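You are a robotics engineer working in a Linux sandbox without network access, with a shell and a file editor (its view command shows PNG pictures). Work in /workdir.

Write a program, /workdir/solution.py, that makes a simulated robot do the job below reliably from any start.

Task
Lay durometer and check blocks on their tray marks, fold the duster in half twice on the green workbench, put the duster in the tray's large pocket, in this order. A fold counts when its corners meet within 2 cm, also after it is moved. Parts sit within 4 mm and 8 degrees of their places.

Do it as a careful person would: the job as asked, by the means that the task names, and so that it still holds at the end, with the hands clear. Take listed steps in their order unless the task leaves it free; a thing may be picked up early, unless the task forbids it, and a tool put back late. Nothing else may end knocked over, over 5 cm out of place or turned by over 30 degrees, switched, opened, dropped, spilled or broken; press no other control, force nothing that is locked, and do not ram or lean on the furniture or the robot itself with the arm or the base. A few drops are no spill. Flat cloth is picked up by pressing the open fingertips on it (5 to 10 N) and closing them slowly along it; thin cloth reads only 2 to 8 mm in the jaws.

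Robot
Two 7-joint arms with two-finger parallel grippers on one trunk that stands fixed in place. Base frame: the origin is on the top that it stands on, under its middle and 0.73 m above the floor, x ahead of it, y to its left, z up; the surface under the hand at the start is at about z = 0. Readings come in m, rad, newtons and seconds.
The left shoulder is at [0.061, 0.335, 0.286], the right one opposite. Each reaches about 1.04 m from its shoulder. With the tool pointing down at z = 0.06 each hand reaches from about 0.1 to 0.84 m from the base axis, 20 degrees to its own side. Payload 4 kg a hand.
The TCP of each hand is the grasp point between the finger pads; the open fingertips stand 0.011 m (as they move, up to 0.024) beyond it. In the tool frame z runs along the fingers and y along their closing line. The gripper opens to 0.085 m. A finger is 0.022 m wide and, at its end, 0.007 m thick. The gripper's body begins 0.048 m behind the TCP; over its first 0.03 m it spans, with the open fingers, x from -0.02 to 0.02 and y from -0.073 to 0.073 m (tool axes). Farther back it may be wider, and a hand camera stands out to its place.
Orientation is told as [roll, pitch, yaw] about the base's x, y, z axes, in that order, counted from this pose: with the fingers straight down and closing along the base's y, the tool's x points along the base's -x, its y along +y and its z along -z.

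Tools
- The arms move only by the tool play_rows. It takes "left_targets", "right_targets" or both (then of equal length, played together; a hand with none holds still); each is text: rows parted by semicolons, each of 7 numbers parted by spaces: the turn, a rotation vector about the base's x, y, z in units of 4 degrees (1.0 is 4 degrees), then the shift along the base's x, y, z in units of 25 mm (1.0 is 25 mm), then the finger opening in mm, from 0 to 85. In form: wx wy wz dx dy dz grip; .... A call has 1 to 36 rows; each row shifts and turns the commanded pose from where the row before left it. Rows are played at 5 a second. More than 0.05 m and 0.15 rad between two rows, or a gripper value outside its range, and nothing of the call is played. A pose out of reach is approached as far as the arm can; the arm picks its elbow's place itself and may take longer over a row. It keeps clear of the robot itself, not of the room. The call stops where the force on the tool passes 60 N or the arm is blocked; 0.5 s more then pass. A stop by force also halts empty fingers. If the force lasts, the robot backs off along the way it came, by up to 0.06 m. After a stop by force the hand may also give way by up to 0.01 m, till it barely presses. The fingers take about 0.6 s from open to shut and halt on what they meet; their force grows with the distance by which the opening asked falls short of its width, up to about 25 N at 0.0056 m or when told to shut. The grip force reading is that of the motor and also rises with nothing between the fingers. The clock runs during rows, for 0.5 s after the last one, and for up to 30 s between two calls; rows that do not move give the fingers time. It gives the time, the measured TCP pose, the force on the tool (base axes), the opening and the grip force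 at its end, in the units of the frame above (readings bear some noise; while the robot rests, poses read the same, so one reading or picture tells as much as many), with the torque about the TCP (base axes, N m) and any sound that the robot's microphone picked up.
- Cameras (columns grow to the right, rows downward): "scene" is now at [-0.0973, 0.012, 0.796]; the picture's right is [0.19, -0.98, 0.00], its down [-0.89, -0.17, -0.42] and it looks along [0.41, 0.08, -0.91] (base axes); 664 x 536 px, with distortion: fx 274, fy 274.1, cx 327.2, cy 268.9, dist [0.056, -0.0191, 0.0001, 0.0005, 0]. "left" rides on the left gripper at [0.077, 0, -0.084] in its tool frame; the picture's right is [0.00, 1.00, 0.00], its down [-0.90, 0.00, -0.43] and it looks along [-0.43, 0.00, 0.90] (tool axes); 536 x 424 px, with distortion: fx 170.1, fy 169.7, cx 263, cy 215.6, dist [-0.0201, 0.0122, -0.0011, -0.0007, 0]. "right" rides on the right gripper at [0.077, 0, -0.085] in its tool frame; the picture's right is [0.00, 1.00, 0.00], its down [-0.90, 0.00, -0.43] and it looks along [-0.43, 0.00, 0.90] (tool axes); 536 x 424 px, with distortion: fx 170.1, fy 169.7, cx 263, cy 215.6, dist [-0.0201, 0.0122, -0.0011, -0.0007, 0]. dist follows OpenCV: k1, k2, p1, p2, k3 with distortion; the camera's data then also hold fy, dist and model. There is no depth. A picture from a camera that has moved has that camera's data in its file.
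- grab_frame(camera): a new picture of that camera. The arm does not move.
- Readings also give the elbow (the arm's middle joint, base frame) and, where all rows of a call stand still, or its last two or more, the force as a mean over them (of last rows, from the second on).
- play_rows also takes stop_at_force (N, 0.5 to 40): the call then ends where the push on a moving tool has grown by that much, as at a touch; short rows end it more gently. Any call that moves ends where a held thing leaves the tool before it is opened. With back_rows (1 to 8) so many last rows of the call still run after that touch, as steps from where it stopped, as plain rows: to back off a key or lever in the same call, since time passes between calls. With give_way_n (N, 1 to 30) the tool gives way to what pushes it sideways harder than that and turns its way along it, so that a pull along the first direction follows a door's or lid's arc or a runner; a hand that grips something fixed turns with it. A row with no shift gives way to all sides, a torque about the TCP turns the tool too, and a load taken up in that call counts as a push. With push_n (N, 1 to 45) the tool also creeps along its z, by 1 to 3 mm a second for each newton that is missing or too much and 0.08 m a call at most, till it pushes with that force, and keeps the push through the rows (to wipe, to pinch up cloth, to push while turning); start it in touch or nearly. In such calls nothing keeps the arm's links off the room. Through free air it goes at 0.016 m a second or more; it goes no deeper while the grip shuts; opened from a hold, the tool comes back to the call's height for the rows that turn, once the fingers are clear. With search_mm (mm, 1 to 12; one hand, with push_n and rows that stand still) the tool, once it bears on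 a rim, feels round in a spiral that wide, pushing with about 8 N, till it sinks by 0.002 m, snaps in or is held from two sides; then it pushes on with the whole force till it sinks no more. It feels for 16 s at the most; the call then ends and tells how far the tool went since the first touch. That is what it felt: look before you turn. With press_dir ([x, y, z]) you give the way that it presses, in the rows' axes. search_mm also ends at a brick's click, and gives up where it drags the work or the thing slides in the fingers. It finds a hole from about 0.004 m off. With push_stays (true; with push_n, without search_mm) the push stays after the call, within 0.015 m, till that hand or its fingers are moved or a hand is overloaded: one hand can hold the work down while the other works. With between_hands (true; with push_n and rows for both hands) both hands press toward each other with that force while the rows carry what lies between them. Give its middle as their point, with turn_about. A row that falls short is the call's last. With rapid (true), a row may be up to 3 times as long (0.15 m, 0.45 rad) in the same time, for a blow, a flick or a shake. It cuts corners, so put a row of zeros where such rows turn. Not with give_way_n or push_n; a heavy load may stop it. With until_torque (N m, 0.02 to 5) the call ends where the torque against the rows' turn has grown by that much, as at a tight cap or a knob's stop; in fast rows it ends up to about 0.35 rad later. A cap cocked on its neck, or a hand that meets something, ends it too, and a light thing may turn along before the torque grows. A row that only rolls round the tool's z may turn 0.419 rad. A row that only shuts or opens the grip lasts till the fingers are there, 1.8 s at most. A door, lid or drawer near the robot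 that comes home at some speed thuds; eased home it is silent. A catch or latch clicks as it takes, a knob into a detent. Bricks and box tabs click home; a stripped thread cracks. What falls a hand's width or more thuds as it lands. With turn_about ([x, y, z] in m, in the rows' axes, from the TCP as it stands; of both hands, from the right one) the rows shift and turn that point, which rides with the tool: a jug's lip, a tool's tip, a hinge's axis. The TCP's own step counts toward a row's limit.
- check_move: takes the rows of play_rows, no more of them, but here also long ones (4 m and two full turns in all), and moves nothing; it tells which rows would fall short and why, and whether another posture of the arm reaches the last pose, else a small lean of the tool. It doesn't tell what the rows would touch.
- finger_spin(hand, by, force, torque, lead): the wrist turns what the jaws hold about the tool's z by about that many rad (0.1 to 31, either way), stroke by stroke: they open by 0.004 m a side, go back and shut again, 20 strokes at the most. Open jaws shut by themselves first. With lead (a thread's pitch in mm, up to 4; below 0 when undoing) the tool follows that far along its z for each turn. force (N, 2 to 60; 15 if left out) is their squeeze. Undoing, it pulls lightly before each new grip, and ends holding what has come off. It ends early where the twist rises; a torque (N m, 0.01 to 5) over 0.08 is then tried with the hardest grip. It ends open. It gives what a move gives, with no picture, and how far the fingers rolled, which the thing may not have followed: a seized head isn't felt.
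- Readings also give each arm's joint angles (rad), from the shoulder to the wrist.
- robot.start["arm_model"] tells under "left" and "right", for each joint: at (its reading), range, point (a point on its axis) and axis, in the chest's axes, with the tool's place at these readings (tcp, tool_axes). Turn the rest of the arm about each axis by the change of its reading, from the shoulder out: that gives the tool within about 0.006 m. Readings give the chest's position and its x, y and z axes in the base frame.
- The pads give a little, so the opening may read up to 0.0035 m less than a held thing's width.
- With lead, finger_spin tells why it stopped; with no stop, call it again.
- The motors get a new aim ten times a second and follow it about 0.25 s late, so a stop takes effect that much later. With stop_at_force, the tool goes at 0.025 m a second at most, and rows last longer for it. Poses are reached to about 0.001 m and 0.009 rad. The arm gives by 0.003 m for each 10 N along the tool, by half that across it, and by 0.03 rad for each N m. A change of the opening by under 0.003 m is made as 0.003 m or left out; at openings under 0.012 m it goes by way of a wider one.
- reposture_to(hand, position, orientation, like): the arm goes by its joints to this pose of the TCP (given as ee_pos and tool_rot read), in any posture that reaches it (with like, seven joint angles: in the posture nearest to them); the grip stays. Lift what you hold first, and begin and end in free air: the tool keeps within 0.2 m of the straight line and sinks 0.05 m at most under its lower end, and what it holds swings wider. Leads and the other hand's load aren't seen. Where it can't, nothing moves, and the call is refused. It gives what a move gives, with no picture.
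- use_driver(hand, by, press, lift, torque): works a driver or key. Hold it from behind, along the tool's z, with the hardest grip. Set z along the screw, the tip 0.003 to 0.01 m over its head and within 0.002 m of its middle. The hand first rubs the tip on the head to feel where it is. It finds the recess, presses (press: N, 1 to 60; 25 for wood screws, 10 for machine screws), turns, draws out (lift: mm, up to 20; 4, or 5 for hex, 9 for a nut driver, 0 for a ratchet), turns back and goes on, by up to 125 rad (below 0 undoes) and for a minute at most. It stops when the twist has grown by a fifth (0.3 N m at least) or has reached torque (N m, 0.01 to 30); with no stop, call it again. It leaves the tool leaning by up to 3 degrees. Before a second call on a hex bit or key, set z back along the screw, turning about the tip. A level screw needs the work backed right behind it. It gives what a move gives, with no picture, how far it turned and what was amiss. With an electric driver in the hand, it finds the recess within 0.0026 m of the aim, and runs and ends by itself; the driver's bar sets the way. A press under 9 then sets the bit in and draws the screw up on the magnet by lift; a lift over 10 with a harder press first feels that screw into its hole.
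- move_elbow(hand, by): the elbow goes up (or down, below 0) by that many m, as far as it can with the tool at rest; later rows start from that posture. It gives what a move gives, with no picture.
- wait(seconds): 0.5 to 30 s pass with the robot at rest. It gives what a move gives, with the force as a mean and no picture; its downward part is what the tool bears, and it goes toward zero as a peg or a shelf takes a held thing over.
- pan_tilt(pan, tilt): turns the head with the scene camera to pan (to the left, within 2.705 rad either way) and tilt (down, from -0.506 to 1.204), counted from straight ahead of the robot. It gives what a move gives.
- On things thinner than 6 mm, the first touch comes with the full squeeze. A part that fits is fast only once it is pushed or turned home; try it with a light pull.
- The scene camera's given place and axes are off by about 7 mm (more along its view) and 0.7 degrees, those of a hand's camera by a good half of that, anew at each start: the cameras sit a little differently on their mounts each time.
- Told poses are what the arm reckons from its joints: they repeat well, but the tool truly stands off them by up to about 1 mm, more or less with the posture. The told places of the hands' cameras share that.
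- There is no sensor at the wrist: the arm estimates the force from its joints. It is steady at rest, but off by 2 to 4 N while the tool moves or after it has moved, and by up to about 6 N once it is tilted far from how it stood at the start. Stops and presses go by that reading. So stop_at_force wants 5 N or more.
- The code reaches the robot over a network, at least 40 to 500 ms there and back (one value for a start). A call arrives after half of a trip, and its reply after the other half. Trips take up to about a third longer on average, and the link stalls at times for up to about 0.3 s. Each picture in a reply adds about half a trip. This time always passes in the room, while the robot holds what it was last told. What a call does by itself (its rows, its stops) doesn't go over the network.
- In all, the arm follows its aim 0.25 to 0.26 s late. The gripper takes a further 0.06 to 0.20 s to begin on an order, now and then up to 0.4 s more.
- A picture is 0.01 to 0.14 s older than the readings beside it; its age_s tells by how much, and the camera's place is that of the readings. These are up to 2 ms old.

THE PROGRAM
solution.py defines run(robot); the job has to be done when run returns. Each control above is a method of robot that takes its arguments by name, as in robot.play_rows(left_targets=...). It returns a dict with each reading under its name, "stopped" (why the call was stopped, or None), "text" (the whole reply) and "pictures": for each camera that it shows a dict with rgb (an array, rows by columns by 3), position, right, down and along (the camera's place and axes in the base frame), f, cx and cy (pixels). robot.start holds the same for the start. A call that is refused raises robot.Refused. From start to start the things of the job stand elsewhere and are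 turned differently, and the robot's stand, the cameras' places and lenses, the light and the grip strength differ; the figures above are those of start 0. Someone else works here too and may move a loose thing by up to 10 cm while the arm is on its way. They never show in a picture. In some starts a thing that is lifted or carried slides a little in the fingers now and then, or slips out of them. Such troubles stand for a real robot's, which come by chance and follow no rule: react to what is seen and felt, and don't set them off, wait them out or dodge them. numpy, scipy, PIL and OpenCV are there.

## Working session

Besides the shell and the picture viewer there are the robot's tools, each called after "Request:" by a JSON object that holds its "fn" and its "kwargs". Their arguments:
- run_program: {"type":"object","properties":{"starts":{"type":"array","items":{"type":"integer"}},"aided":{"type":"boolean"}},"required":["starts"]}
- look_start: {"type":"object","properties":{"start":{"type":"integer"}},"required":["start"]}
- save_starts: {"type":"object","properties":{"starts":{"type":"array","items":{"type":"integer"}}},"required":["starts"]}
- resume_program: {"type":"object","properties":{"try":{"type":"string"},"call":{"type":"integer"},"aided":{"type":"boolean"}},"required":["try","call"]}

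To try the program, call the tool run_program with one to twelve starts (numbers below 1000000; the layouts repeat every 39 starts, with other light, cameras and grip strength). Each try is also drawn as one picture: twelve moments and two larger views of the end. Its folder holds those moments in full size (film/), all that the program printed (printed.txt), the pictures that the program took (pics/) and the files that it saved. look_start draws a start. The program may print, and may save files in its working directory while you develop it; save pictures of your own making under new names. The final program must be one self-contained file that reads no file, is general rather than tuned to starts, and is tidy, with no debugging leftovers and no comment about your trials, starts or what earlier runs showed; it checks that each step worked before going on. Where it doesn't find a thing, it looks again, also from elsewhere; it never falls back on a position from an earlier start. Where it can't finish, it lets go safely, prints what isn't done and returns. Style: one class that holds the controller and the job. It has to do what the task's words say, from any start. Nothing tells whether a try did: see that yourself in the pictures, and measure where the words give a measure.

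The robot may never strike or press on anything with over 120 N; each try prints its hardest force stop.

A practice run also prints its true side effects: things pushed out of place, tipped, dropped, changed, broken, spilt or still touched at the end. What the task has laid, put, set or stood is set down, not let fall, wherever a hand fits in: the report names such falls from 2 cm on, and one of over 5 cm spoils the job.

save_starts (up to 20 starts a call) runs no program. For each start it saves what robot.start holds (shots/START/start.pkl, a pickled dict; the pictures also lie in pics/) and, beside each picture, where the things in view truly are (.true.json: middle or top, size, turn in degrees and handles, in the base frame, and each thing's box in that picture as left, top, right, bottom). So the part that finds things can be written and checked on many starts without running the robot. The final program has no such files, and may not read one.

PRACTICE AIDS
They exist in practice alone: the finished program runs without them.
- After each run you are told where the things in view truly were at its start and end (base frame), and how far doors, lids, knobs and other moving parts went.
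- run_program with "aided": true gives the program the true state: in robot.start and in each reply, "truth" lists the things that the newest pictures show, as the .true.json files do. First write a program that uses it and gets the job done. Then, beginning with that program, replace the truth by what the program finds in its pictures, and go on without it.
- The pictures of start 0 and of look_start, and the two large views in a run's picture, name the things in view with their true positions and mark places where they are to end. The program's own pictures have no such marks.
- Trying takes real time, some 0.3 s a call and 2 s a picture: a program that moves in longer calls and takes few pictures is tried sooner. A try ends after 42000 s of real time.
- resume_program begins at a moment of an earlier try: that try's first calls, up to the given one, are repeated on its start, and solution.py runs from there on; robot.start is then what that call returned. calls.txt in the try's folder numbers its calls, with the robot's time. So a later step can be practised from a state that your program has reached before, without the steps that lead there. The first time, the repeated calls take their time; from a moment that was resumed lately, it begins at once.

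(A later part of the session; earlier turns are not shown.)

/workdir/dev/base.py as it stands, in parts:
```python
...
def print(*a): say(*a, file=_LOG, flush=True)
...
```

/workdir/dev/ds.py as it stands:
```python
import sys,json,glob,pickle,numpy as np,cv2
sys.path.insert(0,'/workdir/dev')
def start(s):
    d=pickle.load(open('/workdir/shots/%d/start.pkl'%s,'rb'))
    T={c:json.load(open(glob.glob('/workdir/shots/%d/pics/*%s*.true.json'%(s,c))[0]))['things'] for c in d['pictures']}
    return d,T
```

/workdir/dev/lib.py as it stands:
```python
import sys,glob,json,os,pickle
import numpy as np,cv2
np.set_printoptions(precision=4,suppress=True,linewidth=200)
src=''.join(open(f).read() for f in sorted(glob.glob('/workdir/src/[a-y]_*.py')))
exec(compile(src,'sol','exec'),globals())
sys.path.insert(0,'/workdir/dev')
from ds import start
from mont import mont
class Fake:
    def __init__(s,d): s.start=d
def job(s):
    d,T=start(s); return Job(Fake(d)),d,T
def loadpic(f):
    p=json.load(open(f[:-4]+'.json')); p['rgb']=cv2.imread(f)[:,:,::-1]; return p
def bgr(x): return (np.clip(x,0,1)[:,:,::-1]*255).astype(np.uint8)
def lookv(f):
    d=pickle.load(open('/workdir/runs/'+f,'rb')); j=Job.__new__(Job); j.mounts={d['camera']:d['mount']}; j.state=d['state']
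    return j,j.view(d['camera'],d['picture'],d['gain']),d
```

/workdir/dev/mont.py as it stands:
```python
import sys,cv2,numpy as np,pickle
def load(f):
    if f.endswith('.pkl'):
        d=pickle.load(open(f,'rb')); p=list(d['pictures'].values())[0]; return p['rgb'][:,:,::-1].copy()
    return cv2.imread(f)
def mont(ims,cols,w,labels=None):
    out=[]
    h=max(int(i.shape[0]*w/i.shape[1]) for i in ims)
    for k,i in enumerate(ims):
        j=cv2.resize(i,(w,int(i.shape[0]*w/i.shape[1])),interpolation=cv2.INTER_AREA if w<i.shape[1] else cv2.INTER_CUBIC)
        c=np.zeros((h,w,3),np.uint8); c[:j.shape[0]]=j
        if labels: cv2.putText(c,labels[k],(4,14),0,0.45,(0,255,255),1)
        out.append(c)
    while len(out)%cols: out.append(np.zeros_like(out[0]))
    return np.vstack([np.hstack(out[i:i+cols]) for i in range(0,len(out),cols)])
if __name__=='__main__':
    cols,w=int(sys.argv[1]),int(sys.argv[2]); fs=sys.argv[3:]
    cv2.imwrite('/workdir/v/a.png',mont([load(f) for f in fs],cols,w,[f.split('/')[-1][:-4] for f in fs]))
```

```bash
cd /workdir; cut -c1-260 runs/047_start3/log.txt; echo; cut -c1-260 runs/047_start8/log.txt
```

```text
edge 0.6150000000000008 0.6100000000000001 work -0.1839546869976212
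look l(630 58 98) w85.3 F[0, -2, 0] r(630 -427 100) w85.3 F[1, 0, 0] l[0.61, 0.97, 0.39, 1.03, -0.34, 1.21, 1.32] r[-0.39, 0.87, -0.44, 1.28, 0.38, 1.08, 1.48]
pre True 3.6 l(640 7 78) w70.5 F[0, -2, 2] r(638 -375 79) w70.0 F[0, -1, 1] l[0.12, 1.25, 0.07, 0.96, -1.11, 1.42, 0.65] r[-0.53, 1.49, -0.5, 0.44, -0.35, 1.88, 0.57]
low True 1.3 l(628 -8 3) w70.5 F[0, -6, 1] r(629 -360 2) w70.5 F[1, 0, 0] l[0.14, 1.36, 0.04, 0.96, -1.13, 1.33, 0.73] r[-0.52, 1.57, -0.48, 0.5, -0.33, 1.76, 0.66]
in True 1.1 l(626 -41 4) w70.7 F[4, 0, 0] r(626 -326 5) w70.7 F[4, -3, 0] l[0.19, 1.37, 0.05, 0.95, -1.16, 1.31, 0.71] r[-0.52, 1.51, -0.49, 0.66, -0.34, 1.64, 0.67]
  SHORT t 15.8 None []
    left miss [ 0.001 -0.007 -0.019  0.005 -0.001 -0.026] aim [ 0.631 -0.019  0.016  2.882 -1.015  0.27 ] [0.164, 1.375, 0.042, 0.949, -1.159, 1.299, 0.74]
    right miss [-0.001  0.002 -0.    -0.004  0.006  0.002] aim [ 0.631 -0.349  0.016  3.402  1.015  0.27 ] [-0.518, 1.539, -0.483, 0.55, -0.34, 1.738, 0.642]
shut False 1.5 l(632 -26 -3) w32.8 F[12, -18, -21] r(630 -347 16) w0.0 F[2, 0, 3] l[0.16, 1.38, 0.04, 0.95, -1.16, 1.3, 0.74] r[-0.52, 1.54, -0.48, 0.55, -0.34, 1.74, 0.64]
  SHORT t 17.5 stopped in row 4 (left hand): the held thing left the tool; the commanded pose is now the measured one []
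    left miss [-0.009  0.001 -0.104  0.567  0.006  0.012] aim [ 0.645 -0.019  0.212  1.882 -1.015  0.27 ] [0.136, 1.203, 0.002, 0.956, -1.061, 1.393, 1.0]
    right miss [-0.009  0.    -0.113 -0.574 -0.001  0.004] aim [ 0.645 -0.349  0.212  4.402  1.015  0.27 ] [-0.536, 1.421, -0.567, 0.572, -0.307, 1.792, 0.963]
up False 1.7 l(636 -17 108) w0.0 F[1, -4, 3] r(636 -349 99) w0.0 F[0, -1, -1] l[0.14, 1.2, 0.0, 0.96, -1.06, 1.39, 1.0] r[-0.54, 1.42, -0.57, 0.57, -0.31, 1.79, 0.96]
  SHORT t 20.7 None ['right hand out of reach, approached as far as the arm can: row 4 (row 4: joint 6 at its end (1 is at the shoulder); short by 0.02 m and 0.052 rad)']
    left miss [-0.01   0.    -0.086  0.254  0.002  0.004] aim [ 0.665 -0.019  0.367  1.682 -1.015  0.27 ] [0.108, 1.045, -0.075, 0.73, -0.974, 1.559, 1.168]
    right miss [-0.013  0.001 -0.109 -0.318 -0.    -0.009] aim [ 0.665 -0.349  0.367  4.602  1.015  0.27 ] [-0.504, 1.36, -1.136, 0.29, 0.073, 2.039, 1.073]
top False 3.2 l(655 -18 281) w0.0 F[0, -4, 2] r(652 -348 258) w0.0 F[0, 0, 0] l[0.11, 1.04, -0.08, 0.73, -0.97, 1.56, 1.17] r[-0.5, 1.36, -1.14, 0.29, 0.07, 2.04, 1.07]
  SHORT t 21.9 None ['right hand out of reach, approached as far as the arm can: row 2 (row 2: joint 6 at its end (1 is at the shoulder); short by 0.007 m and 0.105 rad)']
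    left miss [-0.004  0.001  0.006  0.081 -0.     0.004] aim [ 0.665 -0.019  0.262  1.682 -1.015  0.27 ] [0.101, 1.08, -0.096, 0.698, -0.955, 1.555, 1.342]
    right miss [-0.01   0.001 -0.003 -0.216 -0.001 -0.011] aim [ 0.665 -0.349  0.262  4.602  1.015  0.27 ] [-0.49, 1.363, -1.143, 0.257, 0.08, 2.054, 1.175]
down False 1.2 l(662 -18 268) w0.0 F[1, -4, 3] r(655 -348 259) w0.0 F[0, -2, 0] l[0.1, 1.08, -0.1, 0.7, -0.96, 1.56, 1.34] r[-0.49, 1.36, -1.14, 0.26, 0.08, 2.05, 1.18]
in1 True 1.9 l(545 -18 188) w0.0 F[2, -4, 1] r(545 -349 188) w0.0 F[0, -1, 0] l[0.07, 0.9, -0.15, 1.41, -1.02, 1.22, 1.95] r[-0.9, 1.33, -1.23, 1.11, 0.16, 1.58, 1.52]
in2 True 2.3 l(387 -19 162) w0.0 F[0, -3, 2] r(387 -349 161) w0.0 F[1, -1, 2] l[0.04, 0.74, -0.26, 1.99, -1.2, 0.96, 2.43] r[-1.25, 1.28, -1.26, 1.7, 0.21, 1.33, 1.65]
back True 3.3 l(513 -21 96) w0.0 F[0, -3, 1] r(514 -346 95) w0.0 F[-1, -1, 1] l[0.22, 0.93, 0.0, 1.56, -1.1, 1.08, 1.21] r[-0.87, 1.21, -0.88, 1.35, 0.04, 1.3, 0.87]
land True 2.4 l(585 -23 24) w0.0 F[0, -4, 1] r(584 -347 26) w0.0 F[-1, 0, 0] l[0.3, 1.13, 0.14, 1.26, -1.08, 1.13, 0.71] r[-0.66, 1.3, -0.7, 1.09, 0.0, 1.32, 0.53]
open True 2.2 l(583 -28 31) w16.0 F[2, -2, 0] r(582 -338 29) w16.0 F[1, -1, 0] l[0.31, 1.12, 0.14, 1.25, -1.08, 1.13, 0.68] r[-0.66, 1.28, -0.7, 1.12, -0.0, 1.29, 0.52]
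out True 2.0 l(584 12 51) w16.0 F[1, -4, 2] r(583 -380 52) w16.0 F[1, 1, -1] l[0.25, 1.06, 0.14, 1.3, -1.04, 1.17, 0.73] r[-0.7, 1.27, -0.7, 1.04, 0.0, 1.41, 0.55]
look l(630 -2 101) w16.0 F[0, -1, 0] r(630 -486 100) w16.0 F[0, 0, 0] l[0.65, 1.03, 0.34, 0.87, -0.3, 1.28, 1.19] r[-0.62, 0.99, -0.76, 1.21, 0.67, 1.19, 1.42]
  SHORT t 44.5 None ['right hand out of reach, approached as far as the arm can: row 13 (row 13: joint 6 at its end (1 is at the shoulder); short by 0.003 m and 0.105 rad)']
    left miss [ 0.    -0.     0.001 -0.001 -0.001  0.   ] aim [ 0.639 -0.053  0.078  2.882 -1.015  0.27 ] [0.185, 1.267, -0.002, 0.913, -1.094, 1.335, 0.572]
    right miss [-0.004 -0.002  0.001  0.094 -0.073 -0.025] aim [ 0.639 -0.435  0.078  3.402  1.015  0.27 ] [-0.548, 1.583, -0.789, 0.15, 0.0, 2.049, 0.637]
pre False 3.7 l(639 -53 79) w70.5 F[-1, -4, 3] r(635 -437 79) w70.7 F[0, -1, 0] l[0.18, 1.27, -0.0, 0.91, -1.09, 1.34, 0.57] r[-0.55, 1.58, -0.79, 0.15, 0.0, 2.05, 0.64]
  SHORT t 46.0 None ['right hand out of reach, approached as far as the arm can: row 2 (row 2: joint 6 at its end (1 is at the shoulder); short by 0.032 m and 0.052 rad)']
    left miss [-0.    -0.    -0.    -0.003 -0.001  0.   ] aim [ 0.629 -0.068  0.003  2.882 -1.015  0.27 ] [0.201, 1.391, -0.03, 0.89, -1.107, 1.26, 0.654]
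    right miss [ 0.002 -0.007  0.031  0.031 -0.03  -0.016] aim [ 6.290e-01 -4.200e-01  3.000e-03  3.402e+00  1.015e+00  2.700e-01] [-0.541, 1.667, -0.785, 0.126, -0.012, 2.03, 0.616]
low False 1.5 l(629 -68 3) w70.5 F[0, -5, 2] r(631 -428 34) w70.7 F[0, 0, 2] l[0.2, 1.39, -0.03, 0.89, -1.11, 1.26, 0.65] r[-0.54, 1.67, -0.78, 0.13, -0.01, 2.03, 0.62]
in True 1.2 l(626 -101 3) w70.7 F[3, -2, 1] r(628 -386 6) w72.0 F[6, -4, 3] l[0.25, 1.4, -0.04, 0.86, -1.11, 1.23, 0.61] r[-0.57, 1.64, -0.78, 0.38, -0.02, 1.83, 0.6]
  SHORT t 49.0 None []
    left miss [-0.    -0.008 -0.021  0.009 -0.005 -0.022] aim [ 0.631 -0.079  0.016  2.882 -1.015  0.27 ] [0.22, 1.407, -0.049, 0.874, -1.112, 1.218, 0.642]
    right miss [ 0.002  0.007 -0.019 -0.007  0.007 -0.012] aim [ 0.631 -0.409  0.016  3.402  1.015  0.27 ] [-0.518, 1.73, -0.782, 0.131, -0.038, 1.983, 0.602]
shut False 1.8 l(631 -86 -5) w36.0 F[13, -21, -19] r(633 -402 -3) w32.8 F[12, 6, -14] l[0.22, 1.41, -0.05, 0.87, -1.11, 1.22, 0.64] r[-0.52, 1.73, -0.78, 0.13, -0.04, 1.98, 0.6]
  SHORT t 50.8 stopped in row 2 (left hand): the held thing left the tool; the commanded pose is now the measured one []
    left miss [-0.012  0.001 -0.145  0.768  0.002  0.008] aim [ 0.645 -0.079  0.212  1.882 -1.015  0.27 ] [0.202, 1.293, -0.065, 0.894, -1.052, 1.283, 0.773]
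    right miss [-0.014  0.    -0.149 -0.771  0.006  0.008] aim [ 0.645 -0.409  0.212  4.402  1.015  0.27 ] [-0.552, 1.613, -0.803, 0.229, -0.045, 2.005, 0.759]
up False 1.8 l(634 -78 67) w0.0 F[0, -2, 2] r(631 -409 63) w0.0 F[1, 0, 0] l[0.2, 1.29, -0.06, 0.89, -1.05, 1.28, 0.77] r[-0.55, 1.61, -0.8, 0.23, -0.04, 2.0, 0.76]
  SHORT t 52.4 None ['right hand out of reach, approached as far as the arm can: row 3 (row 3: joint 6 at its end (1 is at the shoulder); short by 0.039 m and 0.122 rad)']
    left miss [-0.02   0.001 -0.188  0.608  0.007  0.004] aim [ 0.665 -0.079  0.367  1.682 -1.015  0.27 ] [0.187, 1.154, -0.103, 0.824, -0.979, 1.37, 0.937]
    right miss [-0.027  0.002 -0.227 -0.731  0.002 -0.003] aim [ 0.665 -0.409  0.367  4.602  1.015  0.27 ] [-0.564, 1.518, -1.002, 0.248, 0.079, 2.044, 0.883]
top False 1.6 l(646 -78 179) w0.0 F[0, -4, 0] r(638 -407 140) w0.0 F[0, -1, -1] l[0.19, 1.15, -0.1, 0.82, -0.98, 1.37, 0.94] r[-0.56, 1.52, -1.0, 0.25, 0.08, 2.04, 0.88]
  SHORT t 53.4 None ['right hand out of reach, approached as far as the arm can: row 1 (row 1: joint 6 at its end (1 is at the shoulder); short by 0.011 m and 0.052 rad)']
    left miss [-0.016  0.001 -0.069  0.507  0.001 -0.001] aim [ 0.665 -0.079  0.262  1.682 -1.015  0.27 ] [0.182, 1.145, -0.117, 0.799, -0.967, 1.381, 1.012]
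    right miss [-0.027  0.002 -0.113 -0.677  0.004 -0.007] aim [ 0.665 -0.409  0.262  4.602  1.015  0.27 ] [-0.565, 1.506, -1.007, 0.251, 0.075, 2.046, 0.927]
down False 1.0 l(650 -78 193) w0.0 F[0, -3, 2] r(638 -407 148) w0.0 F[1, -1, 0] l[0.18, 1.14, -0.12, 0.8, -0.97, 1.38, 1.01] r[-0.56, 1.51, -1.01, 0.25, 0.08, 2.05, 0.93]
in1 True 2.3 l(544 -79 187) w0.0 F[1, -2, 1] r(546 -410 188) w0.0 F[0, -1, 0] l[0.13, 0.94, -0.25, 1.35, -0.98, 1.12, 1.85] r[-0.91, 1.34, -1.18, 0.95, 0.15, 1.74, 1.6]
in2 True 1.8 l(385 -78 162) w0.0 F[-1, -4, 0] r(385 -409 162) w0.0 F[1, -1, 1] l[0.08, 0.79, -0.42, 1.94, -1.24, 0.8, 2.36] r[-1.3, 1.29, -1.24, 1.57, 0.23, 1.49, 1.72]
back True 2.6 l(515 -81 94) w0.0 F[1, -4, 2] r(515 -407 94) w0.0 F[0, 0, 1] l[0.27, 0.96, -0.1, 1.48, -1.07, 0.98, 1.1] r[-0.92, 1.24, -0.85, 1.21, 0.06, 1.46, 0.93]
land True 1.7 l(585 -82 25) w0.0 F[0, -2, 2] r(585 -405 25) w0.0 F[-1, -1, 0] l[0.36, 1.16, 0.06, 1.16, -1.03, 1.07, 0.58] r[-0.71, 1.34, -0.68, 0.94, 0.03, 1.46, 0.59]
open True 1.5 l(583 -88 30) w16.0 F[-1, -3, 0] r(582 -400 30) w16.0 F[0, 0, 1] l[0.37, 1.14, 0.06, 1.18, -1.04, 1.06, 0.57] r[-0.73, 1.32, -0.72, 0.99, 0.05, 1.42, 0.57]
out True 1.4 l(583 -47 52) w16.0 F[2, -4, 0] r(583 -440 52) w16.0 F[0, 0, 1] l[0.3, 1.08, 0.06, 1.25, -1.02, 1.09, 0.62] r[-0.74, 1.33, -0.7, 0.87, 0.05, 1.56, 0.59]
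look l(630 42 100) w16.0 F[-1, -2, -2] r(630 -352 100) w16.0 F[0, 0, -1] l[0.56, 0.97, 0.24, 0.99, -0.2, 1.2, 1.22] r[-0.41, 0.94, -0.76, 1.31, 0.65, 1.14, 1.16]
pre True 3.6 l(639 -45 78) w70.5 F[1, -2, 1] r(639 -263 78) w70.5 F[0, -1, 0] l[0.14, 1.27, -0.08, 0.92, -1.02, 1.31, 0.56] r[-0.53, 1.44, -0.83, 0.78, -0.11, 1.54, 0.43]
low True 1.3 l(629 -60 2) w70.5 F[1, -3, 1] r(628 -248 3) w70.5 F[0, 0, 1] l[0.17, 1.39, -0.08, 0.9, -1.06, 1.25, 0.65] r[-0.52, 1.54, -0.8, 0.81, -0.09, 1.44, 0.51]
in True 1.0 l(627 -94 5) w70.7 F[3, 0, 1] r(626 -213 4) w70.5 F[3, -3, 1] l[0.22, 1.4, -0.09, 0.87, -1.06, 1.21, 0.61] r[-0.49, 1.52, -0.8, 0.89, -0.1, 1.35, 0.49]
  SHORT t 77.5 None []
    left miss [ 0.001 -0.007 -0.019  0.011 -0.001 -0.029] aim [ 0.631 -0.071  0.016  2.882 -1.015  0.27 ] [0.192, 1.398, -0.096, 0.894, -1.065, 1.194, 0.644]
    right miss [ 0.004  0.001 -0.002 -0.011 -0.002 -0.016] aim [ 0.631 -0.237  0.016  3.402  1.015  0.27 ] [-0.503, 1.515, -0.799, 0.827, -0.108, 1.41, 0.487]
shut False 2.7 l(633 -78 -3) w32.5 F[14, -18, -12] r(635 -236 14) w0.0 F[12, 2, -6] l[0.19, 1.4, -0.1, 0.89, -1.06, 1.19, 0.64] r[-0.5, 1.52, -0.8, 0.83, -0.11, 1.41, 0.49]
  SHORT t 78.8 stopped in row 1 (left hand): the held thing left the tool; the commanded pose is now the measured one []
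    left miss [-0.014 -0.    -0.173  0.897 -0.003  0.   ] aim [ 0.645 -0.071  0.212  1.882 -1.015  0.27 ] [0.178, 1.333, -0.103, 0.909, -1.035, 1.244, 0.696]
    right miss [-0.014  0.001 -0.175 -0.891 -0.004  0.005] aim [ 0.645 -0.237  0.212  4.402  1.015  0.27 ] [-0.517, 1.491, -0.848, 0.846, -0.07, 1.433, 0.55]
up False 1.3 l(631 -72 39) w0.0 F[-1, -4, 2] r(631 -236 37) w0.0 F[0, 0, 0] l[0.18, 1.33, -0.1, 0.91, -1.03, 1.24, 0.7] r[-0.52, 1.49, -0.85, 0.85, -0.07, 1.43, 0.55]
top True 3.0 l(665 -71 367) w0.0 F[0, -3, 1] r(664 -236 367) w0.0 F[0, 0, -1] l[0.18, 1.13, -0.24, 0.28, -0.84, 1.67, 1.06] r[-0.32, 1.24, -1.31, 0.19, 0.13, 2.03, 1.13]
down True 1.7 l(666 -70 262) w0.0 F[1, -2, 3] r(666 -237 262) w0.0 F[2, -1, 0] l[0.15, 1.13, -0.2, 0.61, -0.88, 1.48, 1.34] r[-0.44, 1.34, -1.27, 0.51, 0.15, 1.8, 1.25]
in1 True 1.7 l(545 -71 188) w0.0 F[1, -3, 1] r(545 -236 187) w0.0 F[1, -1, 0] l[0.1, 0.93, -0.28, 1.36, -0.96, 1.11, 1.85] r[-0.81, 1.34, -1.33, 1.32, 0.21, 1.32, 1.35]
in2 True 1.5 l(385 -72 162) w0.0 F[0, -4, 2] r(385 -236 162) w0.0 F[1, -1, 0] l[0.03, 0.8, -0.46, 1.95, -1.23, 0.78, 2.37] r[-1.12, 1.33, -1.37, 1.9, 0.28, 1.03, 1.41]
back True 2.7 l(516 -74 95) w0.0 F[0, -4, 3] r(516 -236 96) w0.0 F[0, -1, 0] l[0.24, 0.97, -0.13, 1.49, -1.05, 0.98, 1.09] r[-0.76, 1.21, -0.97, 1.5, 0.06, 1.08, 0.71]
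land True 2.8 l(584 -74 25) w0.0 F[-1, -3, 1] r(584 -233 24) w0.0 F[-1, -1, 1] l[0.32, 1.15, 0.02, 1.18, -1.0, 1.05, 0.58] r[-0.55, 1.28, -0.77, 1.25, 0.0, 1.09, 0.39]
open True 2.5 l(583 -80 31) w16.0 F[1, -2, 0] r(583 -227 30) w16.0 F[1, -1, 0] l[0.34, 1.14, 0.04, 1.19, -1.02, 1.05, 0.58] r[-0.55, 1.26, -0.77, 1.27, 0.0, 1.09, 0.38]
out True 1.2 l(583 -40 52) w16.0 F[1, -3, 0] r(583 -268 53) w16.0 F[1, 0, 0] l[0.28, 1.08, 0.04, 1.25, -1.0, 1.09, 0.61] r[-0.61, 1.24, -0.79, 1.23, 0.01, 1.18, 0.39]
done 95.9 239.57111859321594

edge 0.5040000000000007 0.51 work -0.03
look l(530 212 100) w85.1 F[-1, -2, 1] r(530 -271 101) w85.1 F[1, 0, 1] l[0.1, 0.66, -0.22, 1.66, 0.19, 0.84, 1.16] r[-0.21, 0.7, -0.52, 1.69, 0.44, 0.87, 1.06]
pre True 3.4 l(540 162 79) w70.3 F[-3, 1, -1] r(540 -222 79) w70.3 F[1, 0, 0] l[-0.39, 1.13, -0.41, 1.42, -0.63, 1.18, 0.79] r[-0.59, 1.21, -0.62, 1.36, -0.36, 1.21, 0.67]
low True 1.2 l(528 145 3) w70.3 F[-2, 1, 0] r(528 -206 2) w69.9 F[2, 1, 0] l[-0.36, 1.27, -0.39, 1.43, -0.64, 1.08, 0.89] r[-0.56, 1.34, -0.6, 1.38, -0.35, 1.1, 0.73]
in True 1.0 l(526 113 2) w71.0 F[-1, 4, 0] r(527 -172 4) w70.7 F[4, -2, -1] l[-0.32, 1.26, -0.42, 1.46, -0.67, 1.02, 0.88] r[-0.51, 1.33, -0.61, 1.41, -0.36, 1.03, 0.71]
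shut True 1.6 l(530 134 17) w0.0 F[-3, 1, 0] r(530 -194 17) w0.0 F[3, 0, -1] l[-0.35, 1.24, -0.41, 1.44, -0.65, 1.07, 0.87] r[-0.55, 1.31, -0.61, 1.4, -0.36, 1.08, 0.72]
up True 2.5 l(546 136 212) w0.0 F[-3, 0, 1] r(545 -196 211) w0.0 F[1, 0, 0] l[-0.48, 0.97, -0.71, 1.4, -0.48, 1.23, 1.45] r[-0.68, 1.1, -0.98, 1.34, -0.19, 1.27, 1.29]
top True 2.4 l(566 134 366) w0.0 F[-3, 2, 0] r(566 -195 367) w0.0 F[2, 0, -1] l[-0.46, 0.84, -0.79, 1.1, -0.48, 1.51, 1.35] r[-0.63, 0.96, -1.09, 1.06, -0.24, 1.55, 1.25]
down True 2.1 l(565 136 263) w0.0 F[-3, 2, 2] r(566 -194 263) w0.0 F[4, 0, 1] l[-0.48, 0.95, -0.77, 1.26, -0.44, 1.33, 1.52] r[-0.65, 1.08, -1.06, 1.21, -0.16, 1.38, 1.38]
in1 True 1.6 l(445 135 186) w0.0 F[-4, 2, 1] r(444 -196 187) w0.0 F[2, 0, -1] l[-0.65, 0.92, -0.82, 1.79, -0.47, 0.98, 1.87] r[-0.88, 1.09, -1.09, 1.75, -0.12, 1.03, 1.61]
in2 True 1.8 l(285 135 162) w0.0 F[-2, 3, 1] r(286 -195 162) w0.0 F[2, 0, -2] l[-0.87, 0.9, -0.94, 2.33, -0.54, 0.62, 2.18] r[-1.13, 1.06, -1.15, 2.25, -0.06, 0.75, 1.77]
back True 2.5 l(416 133 95) w0.0 F[-3, 2, 1] r(415 -194 94) w0.0 F[1, 0, 1] l[-0.43, 0.88, -0.5, 1.94, -0.67, 0.82, 1.26] r[-0.71, 0.98, -0.74, 1.91, -0.31, 0.82, 1.04]
land True 1.7 l(483 132 24) w0.0 F[-3, 2, 0] r(485 -191 24) w0.0 F[1, -1, 0] l[-0.24, 1.0, -0.32, 1.73, -0.7, 0.82, 0.88] r[-0.48, 1.07, -0.53, 1.69, -0.37, 0.83, 0.7]
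open True 1.5 l(483 126 31) w15.9 F[-3, 2, 0] r(483 -187 30) w15.9 F[2, 0, 0] l[-0.23, 0.99, -0.32, 1.73, -0.7, 0.83, 0.85] r[-0.48, 1.05, -0.53, 1.71, -0.38, 0.81, 0.69]
out True 1.2 l(483 166 53) w15.9 F[-3, 1, 0] r(482 -226 52) w15.9 F[2, -1, -1] l[-0.29, 0.94, -0.29, 1.72, -0.66, 0.92, 0.86] r[-0.55, 1.01, -0.52, 1.68, -0.35, 0.92, 0.7]
look l(530 152 100) w15.9 F[0, 1, -1] r(531 -331 100) w15.9 F[1, 0, 1] l[0.26, 0.69, -0.16, 1.6, 0.14, 0.87, 1.09] r[-0.3, 0.68, -0.47, 1.71, 0.39, 0.85, 1.23]
pre True 3.5 l(540 101 78) w70.7 F[-2, 3, 0] r(539 -282 78) w70.3 F[3, 0, 1] l[-0.29, 1.12, -0.42, 1.46, -0.7, 1.09, 0.78] r[-0.62, 1.2, -0.51, 1.28, -0.39, 1.36, 0.74]
low True 1.3 l(528 86 3) w70.7 F[-3, 2, -1] r(528 -266 3) w70.3 F[2, -2, -2] l[-0.27, 1.27, -0.42, 1.44, -0.7, 1.0, 0.88] r[-0.6, 1.32, -0.49, 1.3, -0.38, 1.24, 0.81]
in True 1.0 l(526 53 3) w71.0 F[-1, 3, 2] r(527 -233 3) w71.0 F[4, -2, -3] l[-0.22, 1.27, -0.44, 1.46, -0.74, 0.94, 0.86] r[-0.56, 1.31, -0.51, 1.36, -0.4, 1.16, 0.8]
shut True 1.6 l(531 74 16) w0.0 F[-3, 2, 2] r(530 -253 17) w0.0 F[3, 2, -1] l[-0.24, 1.24, -0.41, 1.45, -0.73, 1.0, 0.85] r[-0.59, 1.3, -0.5, 1.32, -0.39, 1.23, 0.8]
up True 2.5 l(545 75 211) w0.0 F[-2, 1, 0] r(546 -256 211) w0.0 F[2, 0, -1] l[-0.37, 0.97, -0.7, 1.41, -0.53, 1.14, 1.42] r[-0.71, 1.08, -0.85, 1.27, -0.26, 1.42, 1.4]
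top True 2.4 l(565 75 367) w0.0 F[-2, 2, 2] r(566 -255 366) w0.0 F[1, 1, -2] l[-0.36, 0.83, -0.78, 1.13, -0.52, 1.41, 1.32] r[-0.66, 0.95, -0.96, 0.98, -0.31, 1.69, 1.35]
down True 1.5 l(565 76 262) w0.0 F[-2, 1, 1] r(565 -255 262) w0.0 F[3, 0, 0] l[-0.37, 0.94, -0.75, 1.28, -0.49, 1.24, 1.49] r[-0.69, 1.05, -0.91, 1.15, -0.25, 1.51, 1.49]
in1 True 1.8 l(446 75 187) w0.0 F[-1, 2, 2] r(445 -255 187) w0.0 F[3, 0, -1] l[-0.52, 0.92, -0.83, 1.81, -0.55, 0.87, 1.84] r[-0.92, 1.02, -0.95, 1.68, -0.2, 1.19, 1.78]
in2 True 2.3 l(286 75 162) w0.0 F[-3, 1, 2] r(286 -255 162) w0.0 F[2, 0, 0] l[-0.71, 0.95, -1.02, 2.34, -0.66, 0.44, 2.16] r[-1.22, 0.98, -1.0, 2.16, -0.12, 0.96, 1.99]
back True 3.2 l(415 74 95) w0.0 F[-4, 1, 1] r(415 -253 95) w0.0 F[2, -2, -1] l[-0.31, 0.89, -0.53, 1.95, -0.77, 0.72, 1.25] r[-0.76, 0.95, -0.61, 1.85, -0.34, 0.97, 1.17]
land True 1.8 l(484 71 25) w0.0 F[-2, 1, 1] r(485 -252 26) w0.0 F[1, 0, 2] l[-0.12, 1.0, -0.33, 1.72, -0.78, 0.76, 0.83] r[-0.53, 1.04, -0.42, 1.65, -0.39, 0.95, 0.8]
open True 1.5 l(484 66 30) w15.9 F[-1, 1, 0] r(482 -246 30) w15.9 F[2, -1, 0] l[-0.11, 1.0, -0.33, 1.72, -0.78, 0.77, 0.83] r[-0.53, 1.03, -0.43, 1.66, -0.4, 0.94, 0.8]
out True 1.3 l(482 106 53) w15.9 F[-4, 1, 0] r(483 -286 52) w15.9 F[3, 0, -1] l[-0.18, 0.94, -0.31, 1.74, -0.74, 0.84, 0.82] r[-0.59, 1.0, -0.41, 1.62, -0.37, 1.05, 0.81]
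look l(531 196 100) w15.9 F[-1, 1, 1] r(530 -197 100) w15.9 F[0, 0, 1] l[0.18, 0.66, -0.15, 1.65, 0.13, 0.84, 1.18] r[0.02, 0.7, -0.4, 1.64, 0.33, 0.88, 1.02]
pre True 3.4 l(539 109 79) w70.3 F[-3, 1, 1] r(540 -110 78) w70.7 F[2, 1, -1] l[-0.28, 1.11, -0.37, 1.46, -0.74, 1.13, 0.81] r[-0.4, 1.18, -0.61, 1.44, -0.51, 1.03, 0.65]
low True 1.3 l(528 94 3) w70.3 F[-1, 2, 2] r(528 -93 3) w70.7 F[2, -1, 1] l[-0.26, 1.26, -0.37, 1.45, -0.74, 1.03, 0.91] r[-0.37, 1.32, -0.59, 1.45, -0.5, 0.92, 0.74]
in True 1.1 l(526 59 4) w70.7 F[0, 2, -1] r(527 -60 4) w71.0 F[3, -2, -1] l[-0.21, 1.26, -0.4, 1.46, -0.78, 0.97, 0.89] r[-0.32, 1.32, -0.61, 1.45, -0.52, 0.87, 0.72]
shut True 3.2 l(530 82 16) w0.0 F[-3, 2, 2] r(530 -81 16) w0.0 F[4, 1, 3] l[-0.24, 1.23, -0.38, 1.45, -0.75, 1.02, 0.87] r[-0.36, 1.3, -0.61, 1.45, -0.52, 0.92, 0.71]
up True 3.1 l(546 84 211) w0.0 F[-2, 1, 2] r(546 -83 211) w0.0 F[2, 1, 0] l[-0.36, 0.95, -0.64, 1.41, -0.57, 1.17, 1.47] r[-0.48, 1.06, -0.93, 1.4, -0.3, 1.09, 1.27]
top True 1.9 l(565 82 368) w0.0 F[-2, 1, 1] r(565 -82 368) w0.0 F[3, 0, 0] l[-0.34, 0.81, -0.71, 1.13, -0.56, 1.44, 1.35] r[-0.44, 0.9, -1.02, 1.13, -0.32, 1.36, 1.2]
down True 2.1 l(566 83 262) w0.0 F[-2, 0, 1] r(565 -82 261) w0.0 F[2, 1, -2] l[-0.36, 0.92, -0.7, 1.28, -0.53, 1.27, 1.52] r[-0.46, 1.03, -0.98, 1.28, -0.28, 1.19, 1.35]
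in1 True 1.8 l(445 82 187) w0.0 F[-4, 3, 1] r(445 -83 187) w0.0 F[3, 0, 2] l[-0.51, 0.89, -0.77, 1.81, -0.6, 0.92, 1.9] r[-0.64, 1.04, -1.05, 1.8, -0.27, 0.81, 1.6]
in2 True 1.8 l(286 83 162) w0.0 F[-2, 1, 0] r(286 -83 162) w0.0 F[2, 1, -2] l[-0.7, 0.91, -0.96, 2.34, -0.74, 0.5, 2.27] r[-0.8, 1.07, -1.17, 2.33, -0.26, 0.38, 1.77]
back True 2.4 l(414 81 94) w0.0 F[-2, 0, 3] r(416 -80 95) w0.0 F[2, 0, -1] l[-0.29, 0.87, -0.48, 1.95, -0.8, 0.76, 1.29] r[-0.44, 0.96, -0.71, 1.94, -0.56, 0.64, 1.07]
  SHORT t 87.4 None []
    left miss [ 0.001 -0.     0.001  0.002  0.004  0.002] aim [ 0.484  0.079  0.025  2.882 -0.773  0.206] [-0.103, 0.998, -0.279, 1.712, -0.801, 0.806, 0.857]
    right miss [0.002 0.002 0.015 0.004 0.012 0.005] aim [ 0.484 -0.079  0.025  3.402  0.773  0.206] [-0.229, 1.025, -0.483, 1.705, -0.597, 0.737, 0.691]
land False 2.5 l(485 79 25) w0.0 F[-2, 1, 2] r(486 -77 40) w0.0 F[0, 0, 30] l[-0.1, 1.0, -0.28, 1.71, -0.8, 0.81, 0.86] r[-0.23, 1.02, -0.48, 1.7, -0.6, 0.74, 0.69]
open True 2.4 l(483 74 30) w15.9 F[0, 1, 2] r(486 -76 28) w27.8 F[5, -1, 29] l[-0.1, 0.99, -0.29, 1.73, -0.81, 0.79, 0.87] r[-0.21, 1.03, -0.48, 1.72, -0.6, 0.7, 0.69]
  SHORT t 91.1 stopped in row 2 (right hand): the held thing left the tool; the commanded pose is now the measured one []
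    left miss [-0.001  0.     0.    -0.002  0.004  0.   ] aim [ 0.483  0.114  0.052  2.882 -0.773  0.206] [-0.166, 0.93, -0.264, 1.738, -0.759, 0.874, 0.857]
    right miss [-0.005 -0.    -0.013  0.001 -0.01   0.006] aim [ 0.483 -0.114  0.052  3.402  0.773  0.206] [-0.286, 0.998, -0.463, 1.74, -0.565, 0.761, 0.714]
out False 1.3 l(482 114 52) w15.9 F[-2, 2, 2] r(478 -114 39) w18.9 F[2, -1, 0] l[-0.17, 0.93, -0.26, 1.74, -0.76, 0.87, 0.86] r[-0.29, 1.0, -0.46, 1.74, -0.56, 0.76, 0.71]
done 91.1 242.64734172821045
```

View /workdir/runs/047_start3/film.png

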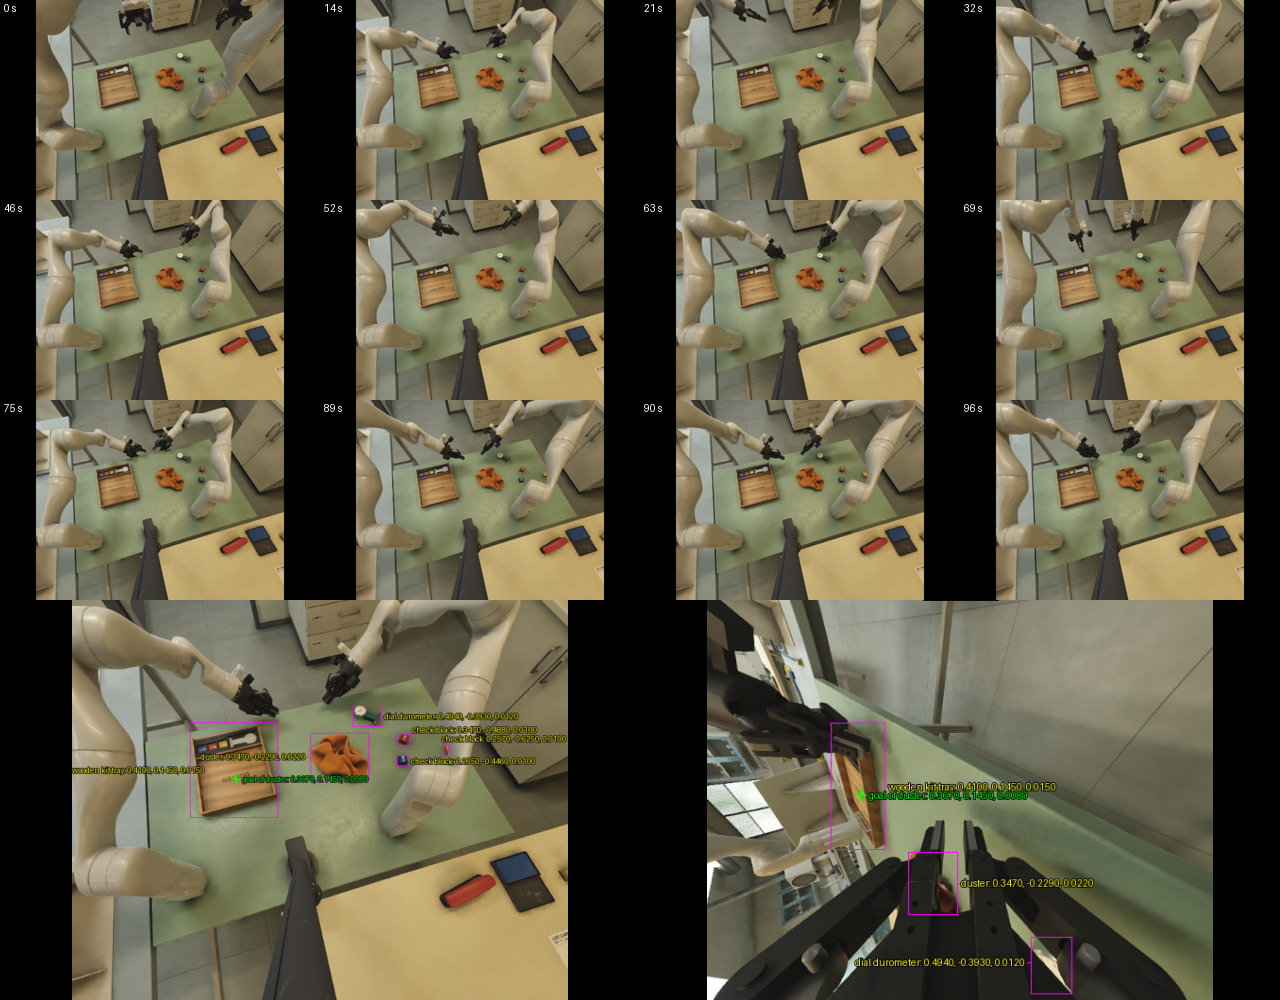

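```bash
cd /workdir; python3 - <<'E'
import json,glob
for s in (3,8):
    for t in json.load(open(glob.glob('shots/%d/pics/*scene*.true.json'%s)[0])):
        if 'bench' in t['name']: print(t)
E
ls runs/047_start3/*.pkl; cat dev/lv.py; cd dev; python3 lv.py 2 660 047_start3/look_001.pkl 047_start3/look_002.pkl 047_start3/look_005.pkl 047_start3/look_006.pkl
```

```text
runs/047_start3/look_001.pkl
runs/047_start3/look_002.pkl
runs/047_start3/look_003.pkl
runs/047_start3/look_004.pkl
runs/047_start3/look_005.pkl
runs/047_start3/look_006.pkl
from lib import *
cols,w=int(sys.argv[1]),int(sys.argv[2]); ims=[];lab=[]
for f in sys.argv[3:]:
    j,v,d=lookv(f); im=d['picture']['rgb'][:,:,::-1].copy()
    for du in [t for t in d.get('truth',[]) if t['name']=='duster']:
        for k,q in enumerate(project(v,np.array(du['own_corners']))): cv2.circle(im,tuple(np.round(q).astype(int)),3,(255,0,0),1)
    ims.append(im[:380,90:610] if im.shape[1]>600 else im[:350]); lab.append(f.replace('start','').replace('look_','')[:-4])
cv2.imwrite('/workdir/v/a.png',mont(ims,cols,w,lab))Traceback (most recent call last):
  File "<stdin>", line 4, in <module>
TypeError: string indices must be integers, not 'str'
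```

```bash
cd /workdir; python3 - <<'E'
import pickle
d=pickle.load(open('runs/047_start3/look_002.pkl','rb'))
for t in d['truth']:
    if 'bench' in t['name']: print(t)
E
cat dev/lib.py
```

```text
{'name': 'green workbench', 'top': [0.27, -0.117, 0.0], 'size': [1.105, 0.68], 'yaw': 90.0}
import sys,glob,json,os,pickle
import numpy as np,cv2
np.set_printoptions(precision=4,suppress=True,linewidth=200)
src=''.join(open(f).read() for f in sorted(glob.glob('/workdir/src/[a-y]_*.py')))
exec(compile(src,'sol','exec'),globals())
sys.path.insert(0,'/workdir/dev')
from ds import start
from mont import mont
class Fake:
    def __init__(s,d): s.start=d
def job(s):
    d,T=start(s); return Job(Fake(d)),d,T
def loadpic(f):
    p=json.load(open(f[:-4]+'.json')); p['rgb']=cv2.imread(f)[:,:,::-1]; return p
def bgr(x): return (np.clip(x,0,1)[:,:,::-1]*255).astype(np.uint8)
def lookv(f):
    d=pickle.load(open('/workdir/runs/'+f,'rb')); j=Job.__new__(Job); j.mounts={d['camera']:d['mount']}; j.state=d['state']
    return j,j.view(d['camera'],d['picture'],d['gain']),d
```

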